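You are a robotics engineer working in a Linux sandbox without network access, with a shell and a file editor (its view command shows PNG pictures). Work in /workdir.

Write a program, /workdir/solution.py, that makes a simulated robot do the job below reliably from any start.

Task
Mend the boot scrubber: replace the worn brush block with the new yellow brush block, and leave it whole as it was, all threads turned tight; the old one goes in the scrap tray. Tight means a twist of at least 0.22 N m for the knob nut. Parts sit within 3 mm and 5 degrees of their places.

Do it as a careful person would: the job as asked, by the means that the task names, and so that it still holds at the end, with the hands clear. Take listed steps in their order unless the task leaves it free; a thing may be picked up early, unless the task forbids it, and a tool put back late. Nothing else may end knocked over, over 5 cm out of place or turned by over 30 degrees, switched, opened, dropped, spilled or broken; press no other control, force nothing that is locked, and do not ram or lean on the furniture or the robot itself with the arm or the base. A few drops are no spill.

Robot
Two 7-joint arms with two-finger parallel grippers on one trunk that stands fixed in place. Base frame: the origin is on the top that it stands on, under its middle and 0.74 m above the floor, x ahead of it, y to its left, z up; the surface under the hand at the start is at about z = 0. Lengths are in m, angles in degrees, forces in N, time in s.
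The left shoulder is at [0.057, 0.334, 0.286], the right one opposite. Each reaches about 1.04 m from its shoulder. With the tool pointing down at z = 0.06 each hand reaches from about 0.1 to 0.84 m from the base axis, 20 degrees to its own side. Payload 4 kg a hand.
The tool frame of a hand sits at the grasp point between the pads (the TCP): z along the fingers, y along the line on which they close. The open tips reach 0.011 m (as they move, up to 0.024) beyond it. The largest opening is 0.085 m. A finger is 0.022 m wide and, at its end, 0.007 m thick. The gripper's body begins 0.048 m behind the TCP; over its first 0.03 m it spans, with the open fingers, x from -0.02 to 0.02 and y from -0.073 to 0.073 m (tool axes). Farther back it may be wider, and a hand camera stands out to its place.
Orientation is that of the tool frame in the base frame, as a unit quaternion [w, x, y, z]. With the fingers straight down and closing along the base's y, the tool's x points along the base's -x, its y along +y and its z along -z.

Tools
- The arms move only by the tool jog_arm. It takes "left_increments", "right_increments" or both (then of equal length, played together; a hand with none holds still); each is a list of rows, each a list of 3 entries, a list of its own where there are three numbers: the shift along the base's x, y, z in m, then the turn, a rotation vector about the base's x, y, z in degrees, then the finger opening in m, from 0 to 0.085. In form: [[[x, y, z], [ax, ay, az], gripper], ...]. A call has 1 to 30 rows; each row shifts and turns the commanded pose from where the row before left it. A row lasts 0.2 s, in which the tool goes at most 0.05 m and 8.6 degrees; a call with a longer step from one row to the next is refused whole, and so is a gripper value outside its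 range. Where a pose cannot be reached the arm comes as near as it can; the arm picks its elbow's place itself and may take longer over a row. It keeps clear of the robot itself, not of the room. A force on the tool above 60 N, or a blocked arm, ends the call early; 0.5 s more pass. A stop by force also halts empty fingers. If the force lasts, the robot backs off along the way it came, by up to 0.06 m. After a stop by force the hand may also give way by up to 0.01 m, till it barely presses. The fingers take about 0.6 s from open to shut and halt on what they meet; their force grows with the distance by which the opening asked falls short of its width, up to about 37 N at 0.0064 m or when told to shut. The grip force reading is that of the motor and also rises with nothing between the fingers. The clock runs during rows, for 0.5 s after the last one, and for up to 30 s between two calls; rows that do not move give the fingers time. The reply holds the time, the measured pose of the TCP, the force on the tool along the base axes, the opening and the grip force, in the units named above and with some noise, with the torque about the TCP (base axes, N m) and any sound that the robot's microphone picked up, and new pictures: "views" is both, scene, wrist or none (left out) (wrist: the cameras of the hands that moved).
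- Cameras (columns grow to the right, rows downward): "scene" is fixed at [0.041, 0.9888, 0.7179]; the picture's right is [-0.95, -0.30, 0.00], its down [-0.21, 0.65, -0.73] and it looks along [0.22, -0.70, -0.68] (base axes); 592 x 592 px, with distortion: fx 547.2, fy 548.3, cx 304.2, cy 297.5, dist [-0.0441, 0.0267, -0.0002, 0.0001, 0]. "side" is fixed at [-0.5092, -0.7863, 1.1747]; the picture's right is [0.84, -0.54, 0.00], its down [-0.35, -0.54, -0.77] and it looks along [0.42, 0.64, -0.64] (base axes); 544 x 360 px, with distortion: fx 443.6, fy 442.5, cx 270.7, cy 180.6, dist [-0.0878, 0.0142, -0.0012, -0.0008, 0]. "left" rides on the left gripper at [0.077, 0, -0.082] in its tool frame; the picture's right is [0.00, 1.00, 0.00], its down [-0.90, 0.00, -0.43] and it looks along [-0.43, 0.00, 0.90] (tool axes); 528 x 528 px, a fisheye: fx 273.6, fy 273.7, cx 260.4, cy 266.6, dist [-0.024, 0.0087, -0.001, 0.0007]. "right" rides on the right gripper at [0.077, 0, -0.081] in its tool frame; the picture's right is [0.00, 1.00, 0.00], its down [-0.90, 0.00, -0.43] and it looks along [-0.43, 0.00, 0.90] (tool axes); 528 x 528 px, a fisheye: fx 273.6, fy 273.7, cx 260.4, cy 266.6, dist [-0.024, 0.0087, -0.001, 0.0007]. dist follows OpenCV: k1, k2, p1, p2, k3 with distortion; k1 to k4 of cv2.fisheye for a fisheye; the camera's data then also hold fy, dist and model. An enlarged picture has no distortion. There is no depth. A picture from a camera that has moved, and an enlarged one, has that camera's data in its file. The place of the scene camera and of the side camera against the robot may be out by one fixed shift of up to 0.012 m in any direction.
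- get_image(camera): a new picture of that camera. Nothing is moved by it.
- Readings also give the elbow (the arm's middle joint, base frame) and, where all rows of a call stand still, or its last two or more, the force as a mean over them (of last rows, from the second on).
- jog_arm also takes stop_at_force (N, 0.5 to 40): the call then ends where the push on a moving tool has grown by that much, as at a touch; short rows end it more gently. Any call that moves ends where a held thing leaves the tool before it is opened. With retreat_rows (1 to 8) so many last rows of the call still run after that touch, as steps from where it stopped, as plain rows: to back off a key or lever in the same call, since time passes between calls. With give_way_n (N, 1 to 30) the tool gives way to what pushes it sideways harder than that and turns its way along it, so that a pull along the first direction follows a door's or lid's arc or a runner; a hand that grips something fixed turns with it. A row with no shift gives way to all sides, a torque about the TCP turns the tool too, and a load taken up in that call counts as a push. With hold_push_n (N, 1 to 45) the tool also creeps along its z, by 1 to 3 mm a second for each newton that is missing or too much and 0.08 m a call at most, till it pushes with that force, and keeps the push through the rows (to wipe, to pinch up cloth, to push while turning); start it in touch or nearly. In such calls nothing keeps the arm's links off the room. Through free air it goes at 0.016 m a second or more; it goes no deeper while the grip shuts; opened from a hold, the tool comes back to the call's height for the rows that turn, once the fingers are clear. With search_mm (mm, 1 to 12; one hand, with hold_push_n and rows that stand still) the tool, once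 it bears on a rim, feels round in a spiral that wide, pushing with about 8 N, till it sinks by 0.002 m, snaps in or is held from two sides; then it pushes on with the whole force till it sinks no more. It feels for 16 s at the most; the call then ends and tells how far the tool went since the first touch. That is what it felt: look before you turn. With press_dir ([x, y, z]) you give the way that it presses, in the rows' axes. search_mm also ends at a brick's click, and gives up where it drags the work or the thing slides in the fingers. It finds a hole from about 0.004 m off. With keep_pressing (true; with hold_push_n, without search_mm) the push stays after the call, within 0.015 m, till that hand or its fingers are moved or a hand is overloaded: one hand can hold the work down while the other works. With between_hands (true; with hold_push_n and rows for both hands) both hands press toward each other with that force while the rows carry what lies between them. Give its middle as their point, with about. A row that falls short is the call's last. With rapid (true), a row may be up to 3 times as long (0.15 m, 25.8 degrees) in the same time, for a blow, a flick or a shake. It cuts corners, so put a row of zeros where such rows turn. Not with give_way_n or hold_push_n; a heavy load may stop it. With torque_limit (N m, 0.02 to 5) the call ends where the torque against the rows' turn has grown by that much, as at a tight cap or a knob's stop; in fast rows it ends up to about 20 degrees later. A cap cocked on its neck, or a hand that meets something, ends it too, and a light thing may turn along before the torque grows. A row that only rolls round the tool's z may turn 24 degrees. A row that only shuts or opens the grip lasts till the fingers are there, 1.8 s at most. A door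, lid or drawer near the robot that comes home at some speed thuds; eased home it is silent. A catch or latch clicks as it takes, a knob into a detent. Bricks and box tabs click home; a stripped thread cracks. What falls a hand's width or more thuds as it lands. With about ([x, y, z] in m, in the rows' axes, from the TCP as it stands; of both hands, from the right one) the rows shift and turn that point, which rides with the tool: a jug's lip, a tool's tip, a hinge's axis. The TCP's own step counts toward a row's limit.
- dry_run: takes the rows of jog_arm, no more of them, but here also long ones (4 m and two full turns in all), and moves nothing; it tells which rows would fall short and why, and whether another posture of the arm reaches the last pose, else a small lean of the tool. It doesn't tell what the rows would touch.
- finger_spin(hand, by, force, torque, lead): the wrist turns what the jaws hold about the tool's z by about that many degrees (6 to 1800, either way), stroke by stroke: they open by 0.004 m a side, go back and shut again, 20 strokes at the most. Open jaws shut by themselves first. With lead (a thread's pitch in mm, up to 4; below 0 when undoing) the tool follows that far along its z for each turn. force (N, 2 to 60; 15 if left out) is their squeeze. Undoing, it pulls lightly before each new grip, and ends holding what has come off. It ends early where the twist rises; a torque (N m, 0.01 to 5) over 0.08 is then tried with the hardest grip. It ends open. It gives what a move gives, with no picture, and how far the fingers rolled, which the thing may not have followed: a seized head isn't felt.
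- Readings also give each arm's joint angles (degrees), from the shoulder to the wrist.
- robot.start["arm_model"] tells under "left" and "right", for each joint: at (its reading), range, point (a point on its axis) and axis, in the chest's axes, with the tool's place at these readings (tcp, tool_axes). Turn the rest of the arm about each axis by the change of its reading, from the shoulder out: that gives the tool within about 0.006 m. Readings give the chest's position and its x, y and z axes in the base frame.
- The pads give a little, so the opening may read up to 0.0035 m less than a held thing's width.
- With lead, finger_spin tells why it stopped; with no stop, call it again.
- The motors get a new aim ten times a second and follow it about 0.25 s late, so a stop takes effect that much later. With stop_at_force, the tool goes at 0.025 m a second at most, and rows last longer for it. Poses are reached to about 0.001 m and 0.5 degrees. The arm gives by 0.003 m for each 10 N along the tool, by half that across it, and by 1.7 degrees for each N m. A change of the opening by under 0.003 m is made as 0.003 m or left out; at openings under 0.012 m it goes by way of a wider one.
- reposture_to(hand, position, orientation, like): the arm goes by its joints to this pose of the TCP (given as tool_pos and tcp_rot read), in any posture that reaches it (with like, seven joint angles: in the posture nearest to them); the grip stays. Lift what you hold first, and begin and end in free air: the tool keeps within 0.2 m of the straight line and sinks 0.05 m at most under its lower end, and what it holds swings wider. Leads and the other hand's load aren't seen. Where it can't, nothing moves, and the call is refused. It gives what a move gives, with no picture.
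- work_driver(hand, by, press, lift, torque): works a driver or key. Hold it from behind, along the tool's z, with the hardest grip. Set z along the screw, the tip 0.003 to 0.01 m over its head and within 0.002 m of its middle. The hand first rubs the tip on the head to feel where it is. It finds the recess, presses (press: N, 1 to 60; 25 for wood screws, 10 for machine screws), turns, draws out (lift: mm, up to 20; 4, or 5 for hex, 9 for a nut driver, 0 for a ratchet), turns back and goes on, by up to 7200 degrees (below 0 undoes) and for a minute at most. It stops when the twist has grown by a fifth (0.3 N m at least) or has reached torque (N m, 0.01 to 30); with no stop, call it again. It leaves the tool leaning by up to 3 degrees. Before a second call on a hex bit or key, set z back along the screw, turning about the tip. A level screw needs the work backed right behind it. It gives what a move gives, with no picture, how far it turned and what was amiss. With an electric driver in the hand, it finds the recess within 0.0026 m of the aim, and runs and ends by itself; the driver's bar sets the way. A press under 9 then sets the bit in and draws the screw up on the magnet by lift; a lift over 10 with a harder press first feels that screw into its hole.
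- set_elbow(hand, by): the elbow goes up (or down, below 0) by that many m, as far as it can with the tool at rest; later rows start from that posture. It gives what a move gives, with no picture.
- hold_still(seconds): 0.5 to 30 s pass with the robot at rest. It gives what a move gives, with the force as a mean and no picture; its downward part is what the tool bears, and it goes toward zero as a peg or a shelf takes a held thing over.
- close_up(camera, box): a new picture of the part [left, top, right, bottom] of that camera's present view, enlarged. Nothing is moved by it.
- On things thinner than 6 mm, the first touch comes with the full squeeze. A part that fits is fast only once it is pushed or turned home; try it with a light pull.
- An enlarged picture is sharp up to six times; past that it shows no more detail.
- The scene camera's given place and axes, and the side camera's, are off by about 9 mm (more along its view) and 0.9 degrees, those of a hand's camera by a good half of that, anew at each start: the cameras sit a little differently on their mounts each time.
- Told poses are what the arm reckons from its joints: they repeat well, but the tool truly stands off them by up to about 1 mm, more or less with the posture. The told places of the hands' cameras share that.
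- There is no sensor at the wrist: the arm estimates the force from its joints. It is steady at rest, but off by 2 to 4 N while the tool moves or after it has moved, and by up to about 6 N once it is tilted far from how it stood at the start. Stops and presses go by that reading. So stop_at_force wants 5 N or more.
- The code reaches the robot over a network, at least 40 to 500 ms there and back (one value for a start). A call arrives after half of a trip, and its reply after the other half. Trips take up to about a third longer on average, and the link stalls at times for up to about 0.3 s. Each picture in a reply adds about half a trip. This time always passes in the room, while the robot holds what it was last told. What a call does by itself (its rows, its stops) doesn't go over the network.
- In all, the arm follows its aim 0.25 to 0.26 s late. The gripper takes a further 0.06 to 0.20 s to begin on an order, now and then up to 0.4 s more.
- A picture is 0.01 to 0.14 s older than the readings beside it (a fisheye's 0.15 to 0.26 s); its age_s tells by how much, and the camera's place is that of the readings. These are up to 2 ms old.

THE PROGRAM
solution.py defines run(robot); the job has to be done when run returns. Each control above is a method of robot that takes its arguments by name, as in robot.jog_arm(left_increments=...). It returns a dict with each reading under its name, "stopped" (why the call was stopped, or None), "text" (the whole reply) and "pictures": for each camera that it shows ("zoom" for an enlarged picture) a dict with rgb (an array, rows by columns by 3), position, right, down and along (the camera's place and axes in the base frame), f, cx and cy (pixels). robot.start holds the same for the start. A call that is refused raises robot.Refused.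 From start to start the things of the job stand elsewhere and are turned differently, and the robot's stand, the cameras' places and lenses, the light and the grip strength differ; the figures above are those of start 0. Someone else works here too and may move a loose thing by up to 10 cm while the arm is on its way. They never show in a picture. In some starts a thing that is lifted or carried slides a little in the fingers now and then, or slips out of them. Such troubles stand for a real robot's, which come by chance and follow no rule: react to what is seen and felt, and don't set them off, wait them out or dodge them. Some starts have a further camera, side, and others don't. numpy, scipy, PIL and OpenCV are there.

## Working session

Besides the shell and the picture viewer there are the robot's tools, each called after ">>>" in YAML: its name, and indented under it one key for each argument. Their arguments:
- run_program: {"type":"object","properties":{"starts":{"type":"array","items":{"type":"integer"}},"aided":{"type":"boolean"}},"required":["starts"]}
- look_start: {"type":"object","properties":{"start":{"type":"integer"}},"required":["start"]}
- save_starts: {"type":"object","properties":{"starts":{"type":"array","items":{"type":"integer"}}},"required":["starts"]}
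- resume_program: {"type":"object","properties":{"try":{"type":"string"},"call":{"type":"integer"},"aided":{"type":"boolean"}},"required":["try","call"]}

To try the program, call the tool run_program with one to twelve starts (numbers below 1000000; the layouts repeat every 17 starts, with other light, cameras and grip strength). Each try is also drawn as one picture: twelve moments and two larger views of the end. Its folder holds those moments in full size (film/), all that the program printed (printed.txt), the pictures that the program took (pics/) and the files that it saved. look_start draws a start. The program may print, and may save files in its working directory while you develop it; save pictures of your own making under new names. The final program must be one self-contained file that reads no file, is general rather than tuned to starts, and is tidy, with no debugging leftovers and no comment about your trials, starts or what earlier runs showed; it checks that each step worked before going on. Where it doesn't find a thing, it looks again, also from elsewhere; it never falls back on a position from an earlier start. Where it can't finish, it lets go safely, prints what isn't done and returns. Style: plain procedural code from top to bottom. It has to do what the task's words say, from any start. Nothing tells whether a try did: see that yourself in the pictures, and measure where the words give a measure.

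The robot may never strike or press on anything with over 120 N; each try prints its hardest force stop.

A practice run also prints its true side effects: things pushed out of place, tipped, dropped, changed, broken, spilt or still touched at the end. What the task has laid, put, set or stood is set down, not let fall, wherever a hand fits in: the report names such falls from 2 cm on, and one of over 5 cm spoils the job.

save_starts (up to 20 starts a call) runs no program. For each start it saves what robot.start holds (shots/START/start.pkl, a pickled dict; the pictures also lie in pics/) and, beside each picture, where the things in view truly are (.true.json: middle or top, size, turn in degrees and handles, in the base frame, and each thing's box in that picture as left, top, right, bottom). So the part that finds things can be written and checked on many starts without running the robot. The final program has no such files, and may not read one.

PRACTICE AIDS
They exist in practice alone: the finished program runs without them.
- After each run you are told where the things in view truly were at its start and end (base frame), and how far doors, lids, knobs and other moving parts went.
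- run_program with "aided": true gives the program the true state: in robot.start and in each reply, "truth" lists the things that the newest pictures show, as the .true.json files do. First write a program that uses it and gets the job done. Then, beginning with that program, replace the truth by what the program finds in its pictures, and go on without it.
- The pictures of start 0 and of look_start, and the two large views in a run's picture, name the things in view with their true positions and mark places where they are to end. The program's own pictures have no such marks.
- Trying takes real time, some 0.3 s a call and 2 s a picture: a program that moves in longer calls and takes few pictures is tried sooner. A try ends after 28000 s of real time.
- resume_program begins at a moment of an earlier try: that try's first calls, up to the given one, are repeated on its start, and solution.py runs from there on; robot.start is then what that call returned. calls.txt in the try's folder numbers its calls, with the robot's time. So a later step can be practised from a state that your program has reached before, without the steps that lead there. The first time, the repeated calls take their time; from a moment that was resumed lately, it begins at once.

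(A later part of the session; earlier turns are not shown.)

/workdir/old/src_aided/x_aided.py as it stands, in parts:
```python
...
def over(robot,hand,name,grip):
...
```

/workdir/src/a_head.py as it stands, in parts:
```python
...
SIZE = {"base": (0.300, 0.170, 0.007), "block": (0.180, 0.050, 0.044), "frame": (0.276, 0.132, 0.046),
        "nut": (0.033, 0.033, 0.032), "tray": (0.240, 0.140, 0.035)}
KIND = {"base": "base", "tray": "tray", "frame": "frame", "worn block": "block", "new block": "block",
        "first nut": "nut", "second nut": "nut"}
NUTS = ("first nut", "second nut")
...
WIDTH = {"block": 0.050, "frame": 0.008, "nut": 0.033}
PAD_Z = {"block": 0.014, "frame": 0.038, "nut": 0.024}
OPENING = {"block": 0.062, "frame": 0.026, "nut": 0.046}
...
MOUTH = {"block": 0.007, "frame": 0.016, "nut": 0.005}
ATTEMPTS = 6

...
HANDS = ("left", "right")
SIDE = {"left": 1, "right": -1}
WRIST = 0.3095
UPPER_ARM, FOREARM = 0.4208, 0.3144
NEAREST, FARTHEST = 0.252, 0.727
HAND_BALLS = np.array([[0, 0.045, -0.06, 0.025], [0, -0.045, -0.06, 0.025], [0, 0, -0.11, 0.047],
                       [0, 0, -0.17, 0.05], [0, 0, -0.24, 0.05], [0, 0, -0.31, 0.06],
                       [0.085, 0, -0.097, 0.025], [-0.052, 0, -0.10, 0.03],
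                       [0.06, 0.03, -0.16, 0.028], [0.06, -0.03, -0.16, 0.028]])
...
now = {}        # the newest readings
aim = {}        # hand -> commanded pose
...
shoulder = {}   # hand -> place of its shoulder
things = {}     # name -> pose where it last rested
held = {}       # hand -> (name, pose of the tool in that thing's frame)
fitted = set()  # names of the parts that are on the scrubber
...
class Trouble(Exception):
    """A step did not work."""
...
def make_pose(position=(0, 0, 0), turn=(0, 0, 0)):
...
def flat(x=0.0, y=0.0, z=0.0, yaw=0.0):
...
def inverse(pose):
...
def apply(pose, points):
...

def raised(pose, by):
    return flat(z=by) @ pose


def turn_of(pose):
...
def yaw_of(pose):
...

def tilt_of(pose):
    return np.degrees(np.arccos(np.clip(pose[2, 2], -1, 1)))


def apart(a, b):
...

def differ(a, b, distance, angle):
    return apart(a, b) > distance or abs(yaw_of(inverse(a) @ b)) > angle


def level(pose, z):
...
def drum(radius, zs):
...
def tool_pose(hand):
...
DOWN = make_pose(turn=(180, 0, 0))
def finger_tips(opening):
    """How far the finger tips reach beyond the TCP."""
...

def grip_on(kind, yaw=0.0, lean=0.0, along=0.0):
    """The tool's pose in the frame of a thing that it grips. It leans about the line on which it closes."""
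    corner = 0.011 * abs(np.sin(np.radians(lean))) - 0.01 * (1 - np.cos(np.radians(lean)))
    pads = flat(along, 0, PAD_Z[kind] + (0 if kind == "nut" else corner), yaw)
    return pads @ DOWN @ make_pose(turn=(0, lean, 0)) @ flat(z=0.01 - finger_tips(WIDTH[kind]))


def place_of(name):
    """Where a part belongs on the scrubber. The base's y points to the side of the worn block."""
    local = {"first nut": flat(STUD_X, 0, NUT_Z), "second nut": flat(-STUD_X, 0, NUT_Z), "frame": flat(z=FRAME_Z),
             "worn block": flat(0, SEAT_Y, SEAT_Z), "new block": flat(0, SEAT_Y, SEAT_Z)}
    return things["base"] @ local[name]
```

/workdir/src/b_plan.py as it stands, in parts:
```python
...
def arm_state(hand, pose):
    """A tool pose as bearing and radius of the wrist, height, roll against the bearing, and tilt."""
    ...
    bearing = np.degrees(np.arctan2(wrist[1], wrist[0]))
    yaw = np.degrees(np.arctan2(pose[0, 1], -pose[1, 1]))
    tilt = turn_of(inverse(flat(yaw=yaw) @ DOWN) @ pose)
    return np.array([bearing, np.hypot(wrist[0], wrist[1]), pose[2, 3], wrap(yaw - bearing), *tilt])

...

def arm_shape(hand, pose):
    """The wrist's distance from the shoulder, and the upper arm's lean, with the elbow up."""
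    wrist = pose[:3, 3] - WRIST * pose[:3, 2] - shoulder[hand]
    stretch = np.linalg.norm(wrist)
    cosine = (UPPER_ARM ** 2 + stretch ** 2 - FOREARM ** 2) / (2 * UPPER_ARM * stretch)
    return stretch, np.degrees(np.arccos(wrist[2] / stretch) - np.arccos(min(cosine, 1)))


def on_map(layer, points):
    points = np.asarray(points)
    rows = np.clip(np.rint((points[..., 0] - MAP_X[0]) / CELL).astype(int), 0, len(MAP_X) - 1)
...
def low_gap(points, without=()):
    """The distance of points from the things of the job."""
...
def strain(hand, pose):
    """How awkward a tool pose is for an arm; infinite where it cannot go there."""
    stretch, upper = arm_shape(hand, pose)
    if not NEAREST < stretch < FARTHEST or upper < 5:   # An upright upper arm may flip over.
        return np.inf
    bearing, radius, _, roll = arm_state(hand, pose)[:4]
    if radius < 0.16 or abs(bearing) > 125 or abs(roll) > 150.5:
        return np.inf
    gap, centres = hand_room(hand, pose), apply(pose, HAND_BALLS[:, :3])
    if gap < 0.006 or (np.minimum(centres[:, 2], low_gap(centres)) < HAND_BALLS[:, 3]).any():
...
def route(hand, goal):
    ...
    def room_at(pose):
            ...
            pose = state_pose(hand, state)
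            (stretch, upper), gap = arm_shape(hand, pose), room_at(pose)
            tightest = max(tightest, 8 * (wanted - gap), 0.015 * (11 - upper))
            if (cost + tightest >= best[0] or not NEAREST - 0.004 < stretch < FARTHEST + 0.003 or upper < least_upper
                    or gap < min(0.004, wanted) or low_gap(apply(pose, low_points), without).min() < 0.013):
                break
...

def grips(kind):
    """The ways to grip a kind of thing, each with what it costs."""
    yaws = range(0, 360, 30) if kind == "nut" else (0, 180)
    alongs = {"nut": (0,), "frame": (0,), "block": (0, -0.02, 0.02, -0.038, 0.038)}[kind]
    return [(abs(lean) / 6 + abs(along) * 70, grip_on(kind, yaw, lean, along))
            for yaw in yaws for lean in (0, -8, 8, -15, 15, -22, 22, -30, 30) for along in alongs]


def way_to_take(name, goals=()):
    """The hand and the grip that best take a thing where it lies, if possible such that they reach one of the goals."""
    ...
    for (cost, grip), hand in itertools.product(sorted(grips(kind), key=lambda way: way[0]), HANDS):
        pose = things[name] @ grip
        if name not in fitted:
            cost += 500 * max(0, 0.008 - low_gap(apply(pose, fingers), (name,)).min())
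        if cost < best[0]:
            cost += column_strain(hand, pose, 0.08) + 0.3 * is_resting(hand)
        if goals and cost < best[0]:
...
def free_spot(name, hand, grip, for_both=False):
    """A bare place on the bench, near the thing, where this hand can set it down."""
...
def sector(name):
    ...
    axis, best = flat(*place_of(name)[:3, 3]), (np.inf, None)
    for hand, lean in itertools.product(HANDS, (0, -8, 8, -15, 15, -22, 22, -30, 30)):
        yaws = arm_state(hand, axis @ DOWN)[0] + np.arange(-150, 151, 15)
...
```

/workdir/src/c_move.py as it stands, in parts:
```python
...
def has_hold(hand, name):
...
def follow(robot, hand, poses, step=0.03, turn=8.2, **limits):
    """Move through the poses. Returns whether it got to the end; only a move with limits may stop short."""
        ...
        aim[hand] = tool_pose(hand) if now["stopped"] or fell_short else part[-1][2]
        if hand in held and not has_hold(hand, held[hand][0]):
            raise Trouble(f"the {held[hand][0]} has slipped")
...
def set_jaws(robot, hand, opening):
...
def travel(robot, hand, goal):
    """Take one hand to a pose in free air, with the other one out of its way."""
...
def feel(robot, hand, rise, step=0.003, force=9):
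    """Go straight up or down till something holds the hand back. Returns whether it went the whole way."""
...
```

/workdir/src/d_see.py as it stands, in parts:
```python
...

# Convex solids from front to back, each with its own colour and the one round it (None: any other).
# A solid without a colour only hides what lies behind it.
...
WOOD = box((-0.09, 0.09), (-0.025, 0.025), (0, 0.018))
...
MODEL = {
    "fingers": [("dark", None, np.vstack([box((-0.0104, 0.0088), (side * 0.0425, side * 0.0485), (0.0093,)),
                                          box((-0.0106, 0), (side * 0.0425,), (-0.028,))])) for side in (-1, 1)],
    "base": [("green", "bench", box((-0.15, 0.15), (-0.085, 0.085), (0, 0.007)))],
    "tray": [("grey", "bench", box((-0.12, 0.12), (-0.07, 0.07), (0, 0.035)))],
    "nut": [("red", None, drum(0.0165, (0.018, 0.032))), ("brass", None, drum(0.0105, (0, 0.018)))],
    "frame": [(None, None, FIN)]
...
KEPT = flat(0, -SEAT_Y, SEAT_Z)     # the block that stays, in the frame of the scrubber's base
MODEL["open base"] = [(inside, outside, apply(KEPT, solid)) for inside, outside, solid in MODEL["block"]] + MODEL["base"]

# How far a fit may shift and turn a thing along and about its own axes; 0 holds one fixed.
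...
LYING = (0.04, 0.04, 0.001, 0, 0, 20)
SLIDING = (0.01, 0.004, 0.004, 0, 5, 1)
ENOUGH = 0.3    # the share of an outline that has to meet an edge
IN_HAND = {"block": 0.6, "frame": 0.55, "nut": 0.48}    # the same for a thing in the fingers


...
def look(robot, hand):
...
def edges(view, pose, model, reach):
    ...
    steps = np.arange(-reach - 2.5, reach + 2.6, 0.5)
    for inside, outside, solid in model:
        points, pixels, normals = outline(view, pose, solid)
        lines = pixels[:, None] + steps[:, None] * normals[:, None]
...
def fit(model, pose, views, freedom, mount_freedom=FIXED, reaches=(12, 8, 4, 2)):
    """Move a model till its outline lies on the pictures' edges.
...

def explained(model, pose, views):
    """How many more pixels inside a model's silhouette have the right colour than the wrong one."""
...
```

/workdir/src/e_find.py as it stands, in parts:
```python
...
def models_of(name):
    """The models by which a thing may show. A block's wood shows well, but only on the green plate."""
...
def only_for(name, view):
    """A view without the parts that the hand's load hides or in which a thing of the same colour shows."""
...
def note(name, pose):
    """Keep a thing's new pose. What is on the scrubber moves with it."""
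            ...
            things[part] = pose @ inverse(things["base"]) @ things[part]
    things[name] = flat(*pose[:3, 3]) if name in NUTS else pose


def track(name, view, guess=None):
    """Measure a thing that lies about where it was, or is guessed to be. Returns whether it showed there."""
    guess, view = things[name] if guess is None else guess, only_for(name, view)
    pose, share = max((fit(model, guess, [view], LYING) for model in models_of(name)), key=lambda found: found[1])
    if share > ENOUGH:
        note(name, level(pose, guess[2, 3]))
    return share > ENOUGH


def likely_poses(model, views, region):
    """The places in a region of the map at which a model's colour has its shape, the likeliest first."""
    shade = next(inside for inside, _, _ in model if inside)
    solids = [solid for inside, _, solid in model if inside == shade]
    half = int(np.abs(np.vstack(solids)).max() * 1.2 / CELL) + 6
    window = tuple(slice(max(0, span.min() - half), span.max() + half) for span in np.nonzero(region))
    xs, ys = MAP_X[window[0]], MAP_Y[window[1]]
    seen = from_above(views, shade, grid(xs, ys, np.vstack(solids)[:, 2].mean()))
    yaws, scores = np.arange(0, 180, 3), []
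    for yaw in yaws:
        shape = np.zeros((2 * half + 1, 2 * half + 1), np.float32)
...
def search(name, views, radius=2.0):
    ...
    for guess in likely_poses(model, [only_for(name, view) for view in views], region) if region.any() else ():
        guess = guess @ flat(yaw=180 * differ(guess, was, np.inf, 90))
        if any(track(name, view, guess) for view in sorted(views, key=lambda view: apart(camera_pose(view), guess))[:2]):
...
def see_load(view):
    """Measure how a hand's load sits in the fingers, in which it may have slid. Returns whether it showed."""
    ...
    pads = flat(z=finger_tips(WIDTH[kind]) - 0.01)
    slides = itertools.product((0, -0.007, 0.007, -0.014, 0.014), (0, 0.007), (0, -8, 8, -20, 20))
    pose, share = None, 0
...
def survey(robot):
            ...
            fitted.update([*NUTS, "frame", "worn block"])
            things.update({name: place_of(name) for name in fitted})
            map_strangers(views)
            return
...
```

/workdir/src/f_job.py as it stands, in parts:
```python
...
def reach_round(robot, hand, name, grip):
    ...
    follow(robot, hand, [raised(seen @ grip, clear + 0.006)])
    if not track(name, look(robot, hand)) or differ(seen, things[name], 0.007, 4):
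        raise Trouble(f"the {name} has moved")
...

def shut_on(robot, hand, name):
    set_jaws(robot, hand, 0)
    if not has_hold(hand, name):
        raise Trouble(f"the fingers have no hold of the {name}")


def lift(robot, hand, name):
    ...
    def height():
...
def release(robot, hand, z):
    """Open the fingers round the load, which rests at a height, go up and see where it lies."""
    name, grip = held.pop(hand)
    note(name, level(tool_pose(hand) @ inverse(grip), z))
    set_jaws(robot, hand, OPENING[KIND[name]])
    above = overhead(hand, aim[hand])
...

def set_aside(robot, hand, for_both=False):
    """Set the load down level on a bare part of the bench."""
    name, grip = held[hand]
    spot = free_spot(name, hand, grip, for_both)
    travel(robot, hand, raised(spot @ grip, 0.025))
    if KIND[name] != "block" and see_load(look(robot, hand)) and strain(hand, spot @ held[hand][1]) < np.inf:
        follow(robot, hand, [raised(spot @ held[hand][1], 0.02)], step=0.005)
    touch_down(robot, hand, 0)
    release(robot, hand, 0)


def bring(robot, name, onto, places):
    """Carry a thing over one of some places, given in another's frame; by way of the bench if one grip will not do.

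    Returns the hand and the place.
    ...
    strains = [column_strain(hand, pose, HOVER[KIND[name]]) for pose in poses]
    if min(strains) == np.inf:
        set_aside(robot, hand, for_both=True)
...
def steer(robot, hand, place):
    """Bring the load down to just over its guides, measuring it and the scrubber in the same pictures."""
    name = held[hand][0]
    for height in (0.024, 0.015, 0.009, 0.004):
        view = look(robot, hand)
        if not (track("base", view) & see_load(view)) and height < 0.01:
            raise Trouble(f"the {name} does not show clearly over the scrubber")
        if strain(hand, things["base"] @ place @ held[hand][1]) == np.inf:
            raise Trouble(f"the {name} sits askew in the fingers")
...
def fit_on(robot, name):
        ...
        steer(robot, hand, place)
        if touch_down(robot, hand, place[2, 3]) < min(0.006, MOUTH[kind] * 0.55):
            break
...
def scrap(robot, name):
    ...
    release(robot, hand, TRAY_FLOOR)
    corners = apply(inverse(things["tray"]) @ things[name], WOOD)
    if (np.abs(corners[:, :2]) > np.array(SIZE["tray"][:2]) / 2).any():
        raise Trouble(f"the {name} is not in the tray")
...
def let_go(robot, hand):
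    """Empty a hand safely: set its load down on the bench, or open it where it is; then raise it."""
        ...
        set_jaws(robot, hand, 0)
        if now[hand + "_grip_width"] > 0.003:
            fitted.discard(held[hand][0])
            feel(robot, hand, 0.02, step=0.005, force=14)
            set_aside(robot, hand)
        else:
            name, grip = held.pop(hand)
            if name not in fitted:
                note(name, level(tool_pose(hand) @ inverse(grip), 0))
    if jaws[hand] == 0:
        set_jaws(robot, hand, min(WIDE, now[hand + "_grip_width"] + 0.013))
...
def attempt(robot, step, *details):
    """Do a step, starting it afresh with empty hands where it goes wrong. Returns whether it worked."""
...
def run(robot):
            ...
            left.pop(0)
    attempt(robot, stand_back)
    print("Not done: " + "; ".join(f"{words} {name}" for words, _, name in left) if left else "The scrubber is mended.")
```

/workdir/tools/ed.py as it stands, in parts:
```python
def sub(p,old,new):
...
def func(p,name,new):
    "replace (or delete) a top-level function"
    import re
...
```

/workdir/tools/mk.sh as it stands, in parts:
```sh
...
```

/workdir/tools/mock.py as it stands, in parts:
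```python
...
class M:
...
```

View /workdir/start0/pics/000_scene.png

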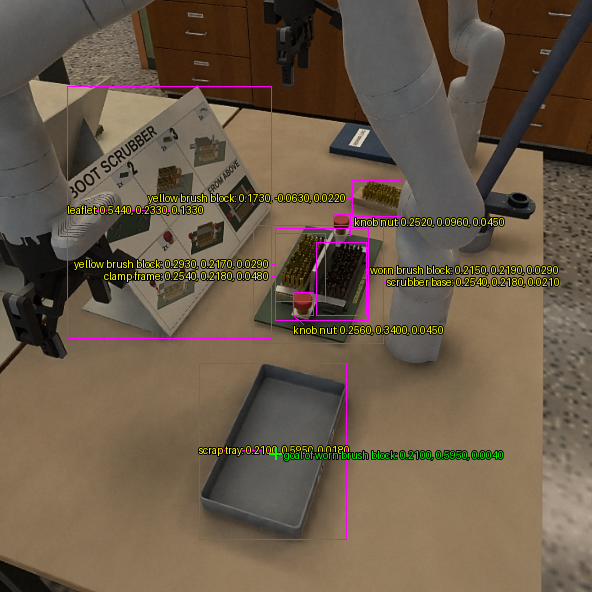

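```bash
cd /workdir && cat tools/lg.py tools/pics.py tools/mock.py tools/o.sh; ls runs; grep -E "^At" runs/008*/out.txt | cut -c1-130
```

```text
import pickle,sys,numpy as np,cv2
def load(r): return pickle.load(open(f'/workdir/runs/{r}/log.pkl','rb'))
def rgb(p): return cv2.imdecode(np.frombuffer(p['rgb'],np.uint8),cv2.IMREAD_UNCHANGED)
def hand_of(e):
    a=e['args']
    for h in('left','right'):
        if h+'_increments' in a or a.get('hand')==h or a.get('camera')==h: return h
    return 'left'
if __name__=='__main__':
    L=load(sys.argv[1]); t0,t1=map(float,sys.argv[2:4]); names=sys.argv[4:]
    for i,e in enumerate(L):
        if t0<=e.get('time_s',-1)<=t1:
            h=hand_of(e); n=e if h+'_tool_pos' in e else e['now']
            a={k.replace('_increments','').replace('stop_at_force','saf').replace('torque_limit','tl'):v for k,v in e['args'].items()}
            print(i,e['time_s'],e['stack'][-1] if e['stack'][-1]!='follow' else e['stack'][-2],a,n[h+'_tool_pos'],n[h+'_contact_force'],n[h+'_torque'][2],n[h+'_grip_width'],(e.get('stopped') or '')[:40],
              [(t.get('centre',t.get('top')),t['yaw'],t['tilt']) for t in e.get('truth',[]) if any(x in t['name'] for x in names)])
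# pics.py out ncols crop(l,t,r,b or -) scale run:label[#k] ...
import sys; sys.path.insert(0,'/workdir/tools')
from lg import *
out,nc,crop,sc=sys.argv[1],int(sys.argv[2]),sys.argv[3],float(sys.argv[4]); ims=[]; C={}
for a in sys.argv[5:]:
    r,l=a.replace('@',' ').split(':'); k=None
    if '#' in l: l,k=l.split('#')
    L=C.setdefault(r,None) or load(r); C[r]=L
    es=[L[int(l)]] if l.isdigit() else [e for e in L if 'pics' in e and e['label']==l]
    for e in (es if k is None else [es[int(k)]]):
        im=rgb(list(e['pics'].values())[0])[...,::-1].copy()
        if crop!='-': l_,t,r_,b=map(int,crop.split(',')); im=im[t:b,l_:r_]
        im=cv2.resize(im,None,fx=sc,fy=sc,interpolation=cv2.INTER_CUBIC)
        cv2.putText(im,r[-2:]+' '+e['label'],(3,12),0,0.42,(0,255,255),1); ims.append(im)
while len(ims)%nc: ims.append(np.zeros_like(ims[0]))
cv2.imwrite(out,np.vstack([np.hstack(ims[i:i+nc]) for i in range(0,len(ims),nc)]))
# kinematic mock: plans only; args: layouts (n or n:seed to shift the loose things)
import sys,pickle,time,importlib,io,contextlib
sys.path[:0]=['.','tools']
import numpy as np
from lay import truth
from scipy import ndimage
from scipy.spatial.transform import Rotation as Rot
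import solution as S
class Ref(Exception): pass
class M:
    Refused=Ref
    def __init__(s,n):
        s.start=pickle.load(open(f'shots/{n}/start.pkl','rb')); s.T={}; s.t=0;s.w={'left':.085,'right':.085};s.top=0
        for h in S.HANDS:
            q=s.start[h+'_tcp_rot'];T=np.eye(4);T[:3,:3]=Rot.from_quat(q[1:]+q[:1]).as_matrix();T[:3,3]=s.start[h+'_tool_pos'];s.T[h]=T
    def rep(s,stopped=None):
        r={'stopped':stopped,'text':'','time_s':round(s.t)}
        for h,T in s.T.items():
            q=Rot.from_matrix(T[:3,:3]).as_quat();r[h+'_tool_pos']=T[:3,3].tolist();r[h+'_tcp_rot']=[q[3],*q[:3]];r[h+'_grip_width']=max(s.w[h],0.03);r[h+'_torque']=[0,0,0.7]
        return r
    def jog_arm(s,**k):
        for h in S.HANDS:
            for a,b,w in k.get(h+'_increments',[])[:4 if k.get('torque_limit')==0.35 else 30]:
                assert np.linalg.norm(a)<=0.05 and (np.linalg.norm(b)<=8.6 or np.linalg.norm(np.cross(b,s.T[h][:3,2]))<0.5 and np.linalg.norm(b)<24),(a,b)
                s.T[h][:3,3]+=a;s.T[h][:3,:3]=Rot.from_rotvec(b,degrees=True).as_matrix()@s.T[h][:3,:3];s.t+=.2;s.w[h]=w
                if h in S.held: s.top=max(s.top,(s.T[h]@S.inverse(S.held[h][1]))[2,3])
        s.t+=.8
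        return s.rep('torque' if k.get('torque_limit')==0.35 else None)
    def reposture_to(s,hand,position,orientation,like):
        s.T[hand][:3,3]=position;s.T[hand][:3,:3]=Rot.from_quat(orientation[1:]+orientation[:1]).as_matrix();return s.rep()
def patch(n,seed):
    T=truth(n); g=lambda n:[t for t in T if t['name']==n]; flat,things=S.flat,S.things; rng=np.random.default_rng(seed)
    def survey(robot):
        for hand in S.HANDS:
            for place in S.LOOKOUTS: S.travel(robot,hand,S.lookout(hand,*place))
        a,b=[np.array(t['centre'][:2]) for t in g('knob nut')][-2:]
        base=flat(*(a+b)/2,0,np.degrees(np.arctan2(*(a-b)[::-1])))
        if S.apply(S.inverse(base),g('worn brush block')[-1]['centre'])[1]<0: base=base@flat(yaw=180)
        things['base']=base
        for k in ('first nut','second nut','frame','worn block'): S.note(k,S.place_of(k)); S.fitted.add(k)
        t=[t for t in g('yellow brush block') if t['centre'][2]<0.025][-1]; things['new block']=flat(*t['centre'][:2],0,t['yaw'])
        t=g('scrap tray')[-1]; things['tray']=flat(*t.get('centre',t.get('top'))[:2],0,t['yaw'])
        P=S.grid(S.MAP_X,S.MAP_Y)
        def foot(ts):
            m=np.zeros(P.shape[:2],bool)
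            for t in ts: m|=(np.abs(S.apply(S.inverse(flat(*t['centre'][:2],0,t['yaw'])),P)[...,:2])<np.array(t['size'][:2])/2).all(-1)
            return m
        tall=foot(g('leaflet')); S.room['to tall']=ndimage.distance_transform_edt(~tall)*S.CELL
        off=(np.abs(P[...,1]-0.045)>0.375) if things['tray'][0,3]>0.6 else (P[...,0]>0.68)
        S.room['to foreign']=ndimage.distance_transform_edt(~(tall|off|foot(g('repair log book'))))*S.CELL
    moved=set()
    def find(robot,hand,name,*a):
        if seed and name not in S.fitted and name not in moved and name!='base' and name!='worn block' and rng.random()<0.6:
            moved.add(name)
            for _ in range(50):
                a=rng.uniform(0,7); d=rng.uniform(.04,.1); p=flat(d*np.cos(a),d*np.sin(a))@things[name]@flat(yaw=rng.uniform(-25,25)); pts=S.apply(p,S.underside(S.KIND[name]))
                if min(S.low_gap(pts,(name,)).min(),S.on_map(S.room['to foreign'],pts).min(),S.tall_gap(hand,pts).min())>0.012 and p[0,3]>0.05: S.note(name,p); print('MV',name[:5],p[:2,3].round(2)); break
        return True
    S.survey=survey; S.find=find; S.track=S.see_load=S.has_hold=lambda *a,**k:True
    S.look=lambda r,h:{'tool':S.tool_pose(h),'hand':h}
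    import traceback
    S.comes_off=lambda *a:any(f.name=='unscrew' for f in traceback.extract_stack())
    def td(robot,hand,z): S.feel(robot,hand,z-(S.tool_pose(hand)@S.inverse(S.held[hand][1]))[2,3]); return 0
    S.touch_down=td
    rr=S.reach_round
    def reach(robot,hand,name,grip):
        st=S.arm_state(hand,things[name]@grip)
        if 'nut' not in name or abs(st[5])>1: print(name[:5],hand[0],'r%.2f l%d a%d'%(st[1],round(st[5]),grip[0,3]*1000))
        rr(robot,hand,name,grip)
    S.reach_round=reach
    sec=S.sector; seen=set()
    def sector(name):
        r=sec(name)
        if name not in seen: seen.add(name); print('S',r[0][0],r[1],round(r[3]-r[2]))
        return r
    S.sector=sector
for a in sys.argv[1:]:
    n,seed=map(int,(a+':0').split(':')[:2])
    importlib.reload(S);t=time.time();o=io.StringIO();patch(n,seed);m=M(n)
    try:
        with contextlib.redirect_stdout(o): getattr(S,'_run',S.run)(m)
    except Exception as e:
        import traceback;o.write(traceback.format_exc()[-500:].replace('\n  ','\n'))
    print('==',a,'cpu%d t%d top%.2f'%(time.time()-t,m.t,m.top),'|'.join(' '.join(l.split()) for l in o.getvalue().split('\n') if 'not where it was' not in l).replace('The scrubber is mended.','OK'),flush=True)
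# o.sh run t0 t1
awk -v a=$2 -v b=$3 '{t=$2+0; if(t>=a&&t<=b) print}' runs/$1/out.txt | sed -E 's/ +/ /g; s/\[ /[/g; s/see_load/SL/; s/reach_round/RR/; s/touch_down/TD/; s/ grip//; s/ pitch/ p/; s/True/T/; s/False/F/' | paste -sd'|' | fold -w 4000
002_start1
003_start4
004_start4
005_start21
005_start4
006_start4
007_start17
007_start18
007_start22
007_start24
007_start25
007_start28
007_start30
007_start32
008_start34
008_start35
008_start36
008_start37
008_start38
008_start39
008_start41
008_start42
008_start45
008_start47
008_start48
008_start49
runs/008_start34/out.txt:At 66 s: the first nut is not where it was.
runs/008_start34/out.txt:At 278 s: the second nut is not where it was.
runs/008_start35/out.txt:At 92 s: the first nut is not where it was.
runs/008_start35/out.txt:At 301 s: the second nut is not where it was.
runs/008_start35/out.txt:At 852 s: the first nut has moved.
runs/008_start35/out.txt:At 881 s: the first nut is not where it was.
runs/008_start36/out.txt:At 81 s: the first nut is not where it was.
runs/008_start36/out.txt:At 255 s: the second nut is not where it was.
runs/008_start37/out.txt:At 79 s: the first nut is not where it was.
runs/008_start37/out.txt:At 235 s: the second nut is not where it was.
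runs/008_start38/out.txt:At 68 s: the first nut is not where it was.
runs/008_start38/out.txt:At 232 s: the second nut is not where it was.
runs/008_start41/out.txt:At 65 s: the first nut is not where it was.
runs/008_start41/out.txt:At 226 s: the second nut is not where it was.
runs/008_start42/out.txt:At 70 s: the first nut is not where it was.
runs/008_start42/out.txt:At 268 s: the second nut is not where it was.
runs/008_start42/out.txt:At 575 s: the left hand has no free way.
runs/008_start42/out.txt:At 650 s: the new block does not show clearly over the scrubber.
runs/008_start42/out.txt:At 708 s: the new block has slipped.
runs/008_start42/out.txt:At 710 s: the new block has slipped.
runs/008_start42/out.txt:At 713 s: the new block has slipped.
runs/008_start42/out.txt:At 716 s: the new block has slipped.
runs/008_start42/out.txt:At 718 s: the new block has slipped.
runs/008_start42/out.txt:At 721 s: the new block has slipped.
runs/008_start42/out.txt:At 723 s: the new block has slipped.
runs/008_start42/out.txt:At 726 s: the new block has slipped.
runs/008_start42/out.txt:At 728 s: the new block has slipped.
runs/008_start42/out.txt:At 731 s: the new block has slipped.
runs/008_start45/out.txt:At 70 s: the left hand has no free way.
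runs/008_start45/out.txt:At 70 s: the left hand has no free way.
runs/008_start45/out.txt:At 70 s: the left hand has no free way.
runs/008_start45/out.txt:At 70 s: the left hand has no free way.
runs/008_start45/out.txt:At 70 s: the left hand has no free way.
runs/008_start45/out.txt:At 70 s: the left hand has no free way.
runs/008_start47/out.txt:At 87 s: the first nut is not where it was.
runs/008_start47/out.txt:At 280 s: the second nut is not where it was.
runs/008_start48/out.txt:At 68 s: the first nut is not where it was.
runs/008_start48/out.txt:At 268 s: the second nut is not where it was.
runs/008_start48/out.txt:At 564 s: the new block does not show clearly over the scrubber.
runs/008_start48/out.txt:At 759 s: the second nut does not go into its place.
runs/008_start49/out.txt:At 76 s: the first nut is not where it was.
runs/008_start49/out.txt:At 357 s: the second nut is not where it was.
runs/008_start49/out.txt:At 621 s: the new block is not where it was.
runs/008_start49/out.txt:At 742 s: the second nut has slipped.
runs/008_start49/out.txt:At 775 s: the second nut is not where it was.
runs/008_start49/out.txt:At 803 s: the second nut is not where it was.
runs/008_start49/out.txt:At 831 s: the second nut is not where it was.
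runs/008_start49/out.txt:At 858 s: the second nut is not where it was.
runs/008_start49/out.txt:At 888 s: the second nut is not where it was.
```

```bash
cd /workdir && python3 tools/pics.py view/a.png 3 - 1 008_start49:383 008_start49:385 008_start49:393 && python3 tools/lg.py 008_start49 730 750 nut | cut -c1-260
```

```text
366 731.0 go {'right': 13} [0.3218, 0.0609, 0.1777] [1.1, 0.1, -2.1] 0.05 0.0853  [([0.341, 0.501, 0.016], 4.0, 0), ([0.321, 0.06, 0.016], -109.0, 0)]
368 732.7 reach_round {'right': 4} [0.3207, 0.0624, 0.0686] [1.5, -1.9, 0.1] -0.01 0.046  [([0.341, 0.501, 0.016], 4.0, 0), ([0.321, 0.06, 0.016], -109.0, 0)]
370 734.0 reach_round {'right': 1} [0.3203, 0.0614, 0.0637] [3.0, -2.6, -1.6] 0.14 0.046  [([0.341, 0.501, 0.016], 4.0, 0), ([0.321, 0.06, 0.016], -109.0, 0)]
371 736.0 feel {'right': 7, 'saf': 9} [0.3201, 0.061, 0.0372] [1.8, -0.5, 0.4] 0.03 0.046  [([0.341, 0.501, 0.016], 4.0, 0), ([0.321, 0.06, 0.016], -109.0, 0)]
372 737.7 set_jaws {'right': 1} [0.3202, 0.061, 0.0373] [1.8, -0.5, 0.6] 0.03 0.0328  [([0.341, 0.501, 0.016], 4.0, 0), ([0.32, 0.06, 0.016], -108.0, 0)]
373 739.4 feel {'right': 5, 'saf': 14} [0.3201, 0.0617, 0.0593] [2.7, -1.7, -1.7] 0.0 0.0328  [([0.341, 0.501, 0.016], 4.0, 0), ([0.32, 0.061, 0.038], -108.0, 0)]
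374 741.5 go {'right': 5} [0.3198, 0.0617, 0.1482] [2.8, -0.8, -1.7] -0.04 0.0 stopped in row 5 (right hand): the held  [([0.341, 0.501, 0.016], 4.0, 0), ([0.318, 0.06, 0.016], -107.0, 70)]
375 742.4 set_jaws {'right': 1} [0.3198, 0.0619, 0.1479] [2.8, -0.8, -1.5] -0.04 0.0  [([0.341, 0.501, 0.016], 4.0, 0), ([0.324, 0.055, 0.015], -108.0, 72)]
376 743.4 set_jaws {'right': 1} [0.3198, 0.0618, 0.1478] [2.9, -0.8, -1.5] -0.04 0.0128  [([0.341, 0.501, 0.016], 4.0, 0), ([0.324, 0.055, 0.015], -108.0, 72)]
377 745.0 go {'right': 2} [0.3196, 0.0621, 0.1782] [0.9, -1.6, -2.0] -0.15 0.0128  [([0.341, 0.501, 0.016], 4.0, 0), ([0.324, 0.055, 0.015], -108.0, 72)]
```

View /workdir/view/a.png

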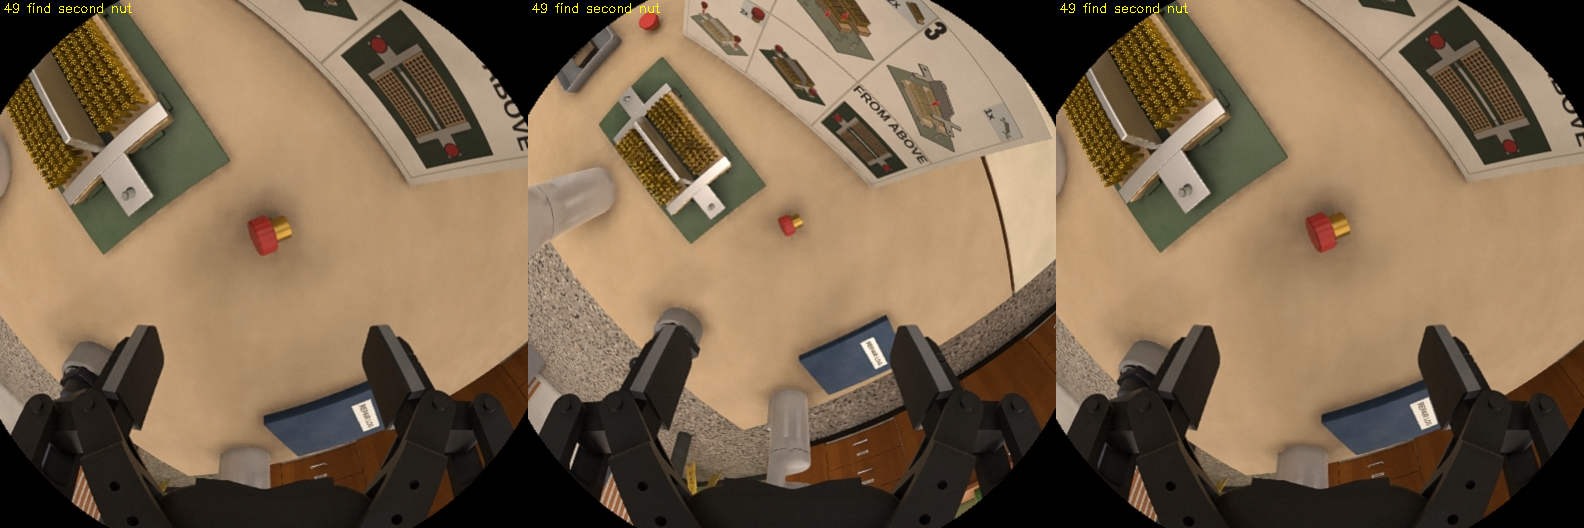

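```bash
cd /workdir && cp -r src src_008 && python3 - <<'E'
import pickle
s=pickle.load(open('shots/0/start.pkl','rb')); print(s['arm_model']['left']['range'])
E
cat > /tmp/e1.py <<'E'
import sys; sys.path.insert(0,'/workdir/tools')
from ed import *
# head
sub('a_head.py','"frame": 0.038, "nut": 0.024}','"frame": 0.038, "nut": 0.018}')
sub('a_head.py','ATTEMPTS = 6','ATTEMPTS = 8')
sub('a_head.py','''def tilt_of(pose):''','''def closing_yaw(tool):
    """The yaw of a tool that leans about the line on which it closes."""
    return np.degrees(np.arctan2(tool[0, 1], -tool[1, 1]))


def tilt_of(pose):''')
func('a_head.py','differ','''
def differ(a, b, distance, angle):
    return apart(a, b) > distance or np.linalg.norm(turn_of(inverse(a) @ b)) > angle
''')
func('a_head.py','grip_on','''
def grip_on(kind, yaw=0.0, lean=0.0, along=0.0):
    """The tool's pose in the frame of a thing that it grips. It leans about the line on which it closes."""
    corner = max(0.011 * abs(np.sin(np.radians(lean))) - 0.01 * (1 - np.cos(np.radians(lean))), -0.003)
    pads = flat(along, 0, PAD_Z[kind] + corner, yaw)
    return pads @ DOWN @ make_pose(turn=(0, lean, 0)) @ flat(z=0.01 - finger_tips(WIDTH[kind]))


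def lies_over(name, points, margin=0.0):
    """Whether all the points lie over a thing."""
    return (np.abs(apply(inverse(things[name]), points)[..., :2]) < np.array(SIZE[name][:2]) / 2 + margin).all()
''')
# plan
sub('b_plan.py','''    yaw = np.degrees(np.arctan2(pose[0, 1], -pose[1, 1]))
''','''    yaw = closing_yaw(pose)
''')
func('b_plan.py','arm_shape','''
def arm_shape(hand, pose):
    """The wrist's distance from the shoulder, the upper arm's lean and the wrist's bend, with the elbow up."""
    wrist = pose[:3, 3] - WRIST * pose[:3, 2] - shoulder[hand]
    stretch = np.linalg.norm(wrist)
    cosine = (UPPER_ARM ** 2 + stretch ** 2 - FOREARM ** 2) / (2 * UPPER_ARM * stretch)
    upper = np.arccos(wrist[2] / stretch) - np.arccos(min(cosine, 1))
    forearm = wrist - UPPER_ARM * np.array([*(np.sin(upper) * wrist[:2] / np.hypot(*wrist[:2])), np.cos(upper)])
    return stretch, np.degrees(upper), np.degrees(np.arccos(np.clip(forearm @ pose[:3, 2] / FOREARM, -1, 1)))
''')
sub('b_plan.py','''    stretch, upper = arm_shape(hand, pose)
    if not NEAREST < stretch < FARTHEST or upper < 5:   # An upright upper arm may flip over.
        return np.inf
    bearing, radius, _, roll = arm_state(hand, pose)[:4]
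    if radius < 0.16 or abs(bearing) > 125 or abs(roll) > 150.5:
        return np.inf
''','''    stretch, upper, bend = arm_shape(hand, pose)
    if not NEAREST < stretch < FARTHEST or upper < 5 or bend > MOST_BEND:   # An upright upper arm may flip over.
        return np.inf
    bearing, radius, _, roll, sideways, lean, _ = arm_state(hand, pose)
    if radius < 0.16 or abs(bearing) > 125 or abs(roll) > 150.5 or abs(sideways) > 5 or abs(lean) > MOST_LEAN + 5:
        return np.inf
''')
sub('b_plan.py','''            (stretch, upper), gap = arm_shape(hand, pose), room_at(pose)
''','''            (stretch, upper, bend), gap = arm_shape(hand, pose), room_at(pose)
''')
sub('b_plan.py','''                    or gap < min(0.004, wanted) or low_gap(apply(pose, low_points), without).min() < 0.013):''',
'''                    or bend > MOST_BEND + 2 or gap < min(0.004, wanted)
                    or low_gap(apply(pose, low_points), without).min() < 0.02):''')
func('b_plan.py','grips','''
def grips(kind):
    """The ways to grip a kind of thing, each with what it costs. The widest leans take a nut that has fallen over."""
    yaws = range(0, 360, 30) if kind == "nut" else (0, 180)
    alongs = (0, -0.02, 0.02, -0.038, 0.038) if kind == "block" else (0,)
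    leans = LEANS + (-38, 38, -50, 50, -72, 72, -142, 142, 180) * (kind == "nut")
    return [(abs(lean) / 6 + abs(along) * 70, grip_on(kind, yaw, lean, along))
            for yaw, lean, along in itertools.product(yaws, leans, alongs)]
''')
sub('b_plan.py','itertools.product(HANDS, (0, -8, 8, -15, 15, -22, 22, -30, 30))','itertools.product(HANDS, LEANS)')
sub('a_head.py','''NEAREST, FARTHEST = 0.252, 0.727
''','''NEAREST, FARTHEST = 0.252, 0.727
MOST_BEND, MOST_LEAN = 116, 38
LEANS = (0, -8, 8, -15, 15, -22, 22, -30, 30)
''')
# move
func('c_move.py','has_hold','''
def is_empty(hand):
    return now[hand + "_grip_width"] < 0.003
''')
sub('c_move.py','if hand in held and not has_hold(hand, held[hand][0]):','if hand in held and is_empty(hand):')
sub('c_move.py','''    stretch, upper = arm_shape(hand, pose)
    elbow = np.degrees(np.arccos((stretch ** 2 - UPPER_ARM ** 2 - FOREARM ** 2) / (2 * UPPER_ARM * FOREARM)))
    joints = [-SIDE[hand] * arm_state(hand, pose)[0], upper, 0, elbow, 0, 180 - upper - elbow, 0]
''','''    _, upper, bend = arm_shape(hand, pose)
    joints = [-SIDE[hand] * arm_state(hand, pose)[0], upper, 0, 180 - upper - bend, 0, bend, 0]
''')
# see
sub('d_see.py','drum(0.0165, (0.018, 0.032))','drum(0.0163, (0.018, 0.032))')
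sub('d_see.py','# Convex solids from front to back, each with','# Convex solids, each with')
sub('d_see.py','''    for inside, outside, solid in model:
        points, pixels, normals''','''    for inside, outside, solid in sorted(model, key=lambda part: -apply(pose, part[2])[:, 2].mean()):
        points, pixels, normals''')
sub('d_see.py','''MODEL["open base"] = [(inside, outside, apply(KEPT, solid)) for inside, outside, solid in MODEL["block"]] + MODEL["base"]
''','''MODEL["open base"] = moved(MODEL["block"], KEPT) + MODEL["base"]

# A loose nut may stand, stand on its head or lie on its side: its poses, from the point under its knob.
NUT_RESTS = [flat(), make_pose((0, 0, 0.032), (0, 180, 0))] + [
    flat(yaw=yaw) @ make_pose((-0.024, 0, 0.010), (0, 72, 0)) for yaw in range(0, 360, 30)]
''')
sub('a_head.py','''def raised(pose, by):''','''def moved(model, pose):
    return [(inside, outside, apply(pose, solid)) for inside, outside, solid in model]


def raised(pose, by):''')
sub('d_see.py','''SLIDING = (0.01, 0.004, 0.004, 0, 5, 1)
ENOUGH = 0.3    # the share of an outline that has to meet an edge
IN_HAND = {"block": 0.6, "frame": 0.55, "nut": 0.48}    # the same for a thing in the fingers
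''','''FALLEN = (0.04, 0.04, 0.03, 3, 3, 20)
SLIDING = (0.01, 0.004, 0.004, 0, 5, 1)

# The share of an outline that has to meet an edge, for a thing at rest and for one in the fingers.
AT_REST = {"base": 0.3, "tray": 0.3, "block": 0.3, "frame": 0.35, "nut": 0.35}
IN_HAND = {"block": 0.6, "frame": 0.55, "nut": 0.48}
''')
func('d_see.py','explained','')
# find
sub('e_find.py','flat(*pose[:3, 3]) if name in NUTS else pose','flat(*pose[:3, 3]) if name in NUTS and tilt_of(pose) < 30 else pose')
func('e_find.py','track','''
def track(name, view, guess=None):
    """Measure a thing that lies about where it was, or is guessed to be. Returns whether it showed there."""
    kind, guess, view = KIND[name], things[name] if guess is None else guess, only_for(name, view)
    loose = kind in WIDTH and name not in fitted
    fallen = loose and lies_over("base", guess[:3, 3], 0.02)    # It may then rest at any height.
    guesses, best = [guess], (AT_REST[kind], None)
    if loose and kind == "nut":
        knob, sleeve = (solid for _, _, solid in moved(MODEL["nut"], guess))
        guesses += [flat(*knob.mean(0)[:2], min(*knob[:, 2], *sleeve[:, 2])) @ rest for rest in NUT_RESTS]
    for start, model in itertools.product(guesses, models_of(name)):
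        ground = level(start, start[2, 3])
        pose, share = fit(moved(model, inverse(ground) @ start), ground, [view], FALLEN if fallen else LYING)
        if share > best[0]:
            best = (share + 0.02, level(pose, (pose if fallen else start)[2, 3]) @ inverse(ground) @ start)
    if best[1] is not None:
        note(name, best[1])
    return best[1] is not None
''')
sub('e_find.py','guess = guess @ flat(yaw=180 * differ(guess, was, np.inf, 90))','guess = guess @ flat(yaw=180 * differ(guess, was, np.inf, 90))')
sub('e_find.py','(0, -0.007, 0.007, -0.014, 0.014), (0, 0.007), (0, -8, 8, -20, 20))','(0, -0.007, 0.007, -0.014, 0.014), (0, 0.007, 0.014, 0.02), (0, -8, 8, -20, 20))')
sub('e_find.py','''            things.update({name: place_of(name) for name in fitted})
''','''            for name in fitted:
                note(name, place_of(name))
''')
# job
sub('f_job.py','differ(seen, things[name], 0.007, 4)','differ(seen, things[name], 0.007, 8)')
func('f_job.py','shut_on','''
def shut_on(robot, hand, name):
    set_jaws(robot, hand, 0)
    if abs(now[hand + "_grip_width"] - WIDTH[KIND[name]] + 0.001) > 0.0042:
        raise Trouble(f"the fingers have no hold of the {name}")
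''')
sub('f_job.py','''    pose = things[name]
    if name in NUTS:
        pose = flat(*pose[:3, 3], yaw_of(tool_pose(hand)))
    held[hand] = (name, inverse(pose) @ tool_pose(hand))
''','''    grip = inverse(things[name]) @ tool_pose(hand)
    held[hand] = (name, flat(yaw=-closing_yaw(grip)) @ grip if name in NUTS else grip)
''')
func('f_job.py','touch_down','''
def load_pose(hand):
    return tool_pose(hand) @ inverse(held[hand][1])


def touch_down(robot, hand, z):
    """Lower the load till it bears. Returns how far above a height its underside then is."""
    feel(robot, hand, z - load_pose(hand)[2, 3] - 0.014, step=0.0025)
    return load_pose(hand)[2, 3] - z


def sinks_in(robot, hand, z):
    """Lower the load into its guides; if it bears on their rim, feel round for the way in. Returns whether it is in."""
    slack = min(0.006, 0.55 * MOUTH[KIND[held[hand][0]]])
    if touch_down(robot, hand, z) > slack:
        now.update(robot.jog_arm(**{hand + "_increments": [[[0, 0, 0], [0, 0, 0], 0.0]] * 5},
                                 hold_push_n=8, search_mm=4, press_dir=[0, 0, -1]))
        aim[hand] = tool_pose(hand)
    return load_pose(hand)[2, 3] - z <= slack
''')
sub('f_job.py','''    name, grip = held.pop(hand)
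    note(name, level(tool_pose(hand) @ inverse(grip), z))
    set_jaws''','''    name = held[hand][0]
    note(name, level(load_pose(hand), z))
    del held[hand]
    set_jaws''')
func('f_job.py','set_aside','''
def set_aside(robot, hand, for_both=False):
    """Set the load down on a bare part of the bench, as nearly upright as the hand can lean."""
    name, grip = held[hand]
    if tilt_of(grip @ DOWN) > MOST_LEAN + 3:
        grip = grip_on(KIND[name], closing_yaw(grip), np.copysign(MOST_LEAN, grip[2, 0]))
        held[hand] = (name, grip)
    spot = free_spot(name, hand, grip, for_both)
    travel(robot, hand, raised(spot @ grip, 0.028))
    if KIND[name] != "block" and see_load(look(robot, hand)) and strain(hand, spot @ held[hand][1]) < np.inf:
        follow(robot, hand, [raised(spot @ held[hand][1], 0.02)], step=0.005)
    touch_down(robot, hand, 0)
    release(robot, hand, 0)
''')
sub('f_job.py','    if min(strains) == np.inf:','    if min(strains) == np.inf or tilt_of(things[name]) > 30:')
sub('f_job.py','''        if not (track("base", view) & see_load(view)) and height < 0.01:
            raise Trouble(f"the {name} does not show clearly over the scrubber")''','''        track("base", view)
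        if not see_load(view) and height < 0.01:
            raise Trouble(f"the {name} does not show clearly in the fingers")''')
sub('f_job.py','if touch_down(robot, hand, place[2, 3]) < min(0.006, MOUTH[kind] * 0.55):','if sinks_in(robot, hand, place[2, 3]):')
sub('f_job.py','''    corners = apply(inverse(things["tray"]) @ things[name], WOOD)
    if (np.abs(corners[:, :2]) > np.array(SIZE["tray"][:2]) / 2).any():''','''    if not lies_over("tray", apply(things[name], WOOD)):''')
sub('f_job.py','''        if now[hand + "_grip_width"] > 0.003:
            fitted.discard(held[hand][0])
            feel(robot, hand, 0.02, step=0.005, force=14)
            set_aside(robot, hand)
        else:
            name, grip = held.pop(hand)
            if name not in fitted:
                note(name, level(tool_pose(hand) @ inverse(grip), 0))
''','''        if is_empty(hand):
            del held[hand]
        else:
            fitted.discard(held[hand][0])
            feel(robot, hand, 0.02, step=0.005, force=14)
            set_aside(robot, hand)
''')
sub('f_job.py','''JOB = [''','''def put_down_here(robot):
    """Lower any load straight down till it bears, and leave it there."""
    for hand in list(held):
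        touch_down(robot, hand, 0)
        del held[hand]
        let_go(robot, hand)


JOB = [''')
sub('f_job.py','''    attempt(robot, stand_back)
    print(''','''    if not attempt(robot, stand_back):
        attempt(robot, put_down_here)
    print(''')
E
python3 /tmp/e1.py && bash tools/mk.sh
```

```text
[[-175.0, 175.0], [-126.0, 126.0], [-175.0, 175.0], [2.0, 145.0], [-175.0, 175.0], [-117.0, 117.0], [-175.0, 175.0]]
1334 solution.py
```

```bash
cd /workdir && sed -i 's/MOST_BEND, MOST_LEAN = 116, 38/MOST_BEND, MOST_LEAN = 113, 38/' src/a_head.py && sed -i 's/S.track=S.see_load=S.has_hold=lambda \*a,\*\*k:True/S.track=S.see_load=lambda *a,**k:True; S.shut_on=lambda r,h,n:S.set_jaws(r,h,0)/' tools/mock.py && bash tools/mk.sh && nproc && (seq 0 16 | OMP_NUM_THREADS=1 xargs -P 6 -n 1 python3 tools/mock.py | sort -k2 -n | cut -c1-330)
```

```text
1334 solution.py
2
== 0 cpu125 t855 top0.12 S r 0 210|S l 0 210|frame r r0.58 l0 a0|worn l r0.25 l-15 a-2|new b r r0.29 l0 a0|frame r r0.43 l0 a0|OK|
== 1 cpu50 t701 top0.12 S l 0 210|S l 0 210|frame l r0.40 l0 a0|worn l r0.34 l8 a-1|new b r r0.44 l8 a-1|frame l r0.50 l0 a0|OK|
== 2 cpu54 t769 top0.12 S l 0 210|S r 0 210|frame r r0.69 l0 a0|worn l r0.27 l-22 a4|new b r r0.31 l0 a0|frame r r0.52 l0 a0|OK|
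== 3 cpu58 t771 top0.12 S l 0 210|S r 0 210|frame r r0.62 l0 a0|worn l r0.26 l-30 a-25|new b r r0.30 l0 a0|frame r r0.47 l0 a0|OK|
== 4 cpu67 t801 top0.12 S r 0 210|S l 0 210|frame r r0.34 l0 a0|worn r r0.31 l8 a-1|new b r r0.31 l0 a0|frame r r0.45 l0 a0|OK|
== 5 cpu52 t702 top0.12 S l 0 210|S l 0 210|frame l r0.47 l0 a0|worn l r0.41 l8 a-1|new b r r0.46 l0 a0|frame l r0.32 l0 a0|OK|
== 6 cpu58 t805 top0.12 S r 0 210|S l 0 210|frame l r0.32 l0 a0|worn r r0.33 l8 a-1|new b r r0.32 l0 a-20|frame r r0.42 l0 a0|OK|
== 7 cpu75 t764 top0.12 S l 0 210|S l 0 165|frame l r0.44 l0 a0|worn r r0.26 l0 a0|new b r r0.25 l-8 a1|frame l r0.42 l0 a0|OK|
== 8 cpu108 t875 top0.12 S r 0 195|S l 0 210|frame l r0.41 l0 a0|worn r r0.27 l0 a0|new b l r0.71 l-22 a-4|At 379 s: the left hand has no free way.|new b l r0.71 l0 a0|frame l r0.40 l0 a0|OK|
== 9 cpu52 t861 top0.12 S l 0 210|S r 0 210|frame l r0.36 l0 a0|worn l r0.33 l8 a-1|new b r r0.46 l0 a0|frame l r0.54 l0 a0|OK|
== 10 cpu75 t814 top0.12 S r 0 210|S l 0 210|frame l r0.45 l0 a0|worn r r0.26 l0 a0|new b r r0.25 l-8 a-1|frame l r0.41 l0 a0|OK|
== 11 cpu78 t979 top0.12 S l -22 120|first l r0.30 l-22 a4|S r 0 210|frame r r0.68 l0 a0|worn l r0.28 l-30 a-5|new b l r0.50 l-22 a-42|frame r r0.43 l0 a0|first l r0.33 l-15 a-1|first l r0.30 l-22 a4|first l r0.30 l-22 a4|OK|
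== 12 cpu76 t750 top0.12 S r 0 195|S l 0 210|frame l r0.43 l0 a0|worn l r0.41 l8 a-1|new b l r0.41 l0 a0|frame l r0.60 l0 a0|OK|
== 13 cpu69 t808 top0.12 S l 0 210|S r 0 210|frame r r0.61 l0 a0|worn l r0.33 l8 a-1|new b l r0.49 l-15 a40|frame l r0.48 l0 a0|OK|
== 14 cpu81 t859 top0.12 S r 0 210|S l 0 195|frame r r0.48 l0 a0|worn l r0.26 l-8 a-1|new b l r0.51 l-8 a-1|frame r r0.38 l0 a0|OK|
== 15 cpu57 t962 top0.12 S r 15 75|first r r0.67 l15 a0|S r 0 210|frame r r0.63 l0 a0|worn l r0.26 l-30 a-5|new b r r0.37 l0 a0|frame r r0.47 l0 a0|first r r0.42 l8 a0|first r r0.67 l15 a0|first r r0.67 l15 a0|OK|
== 16 cpu53 t807 top0.12 S r 0 210|S l 0 210|frame l r0.39 l0 a0|worn r r0.31 l0 a0|new b l r0.65 l0 a0|frame l r0.39 l0 a0|OK|
```

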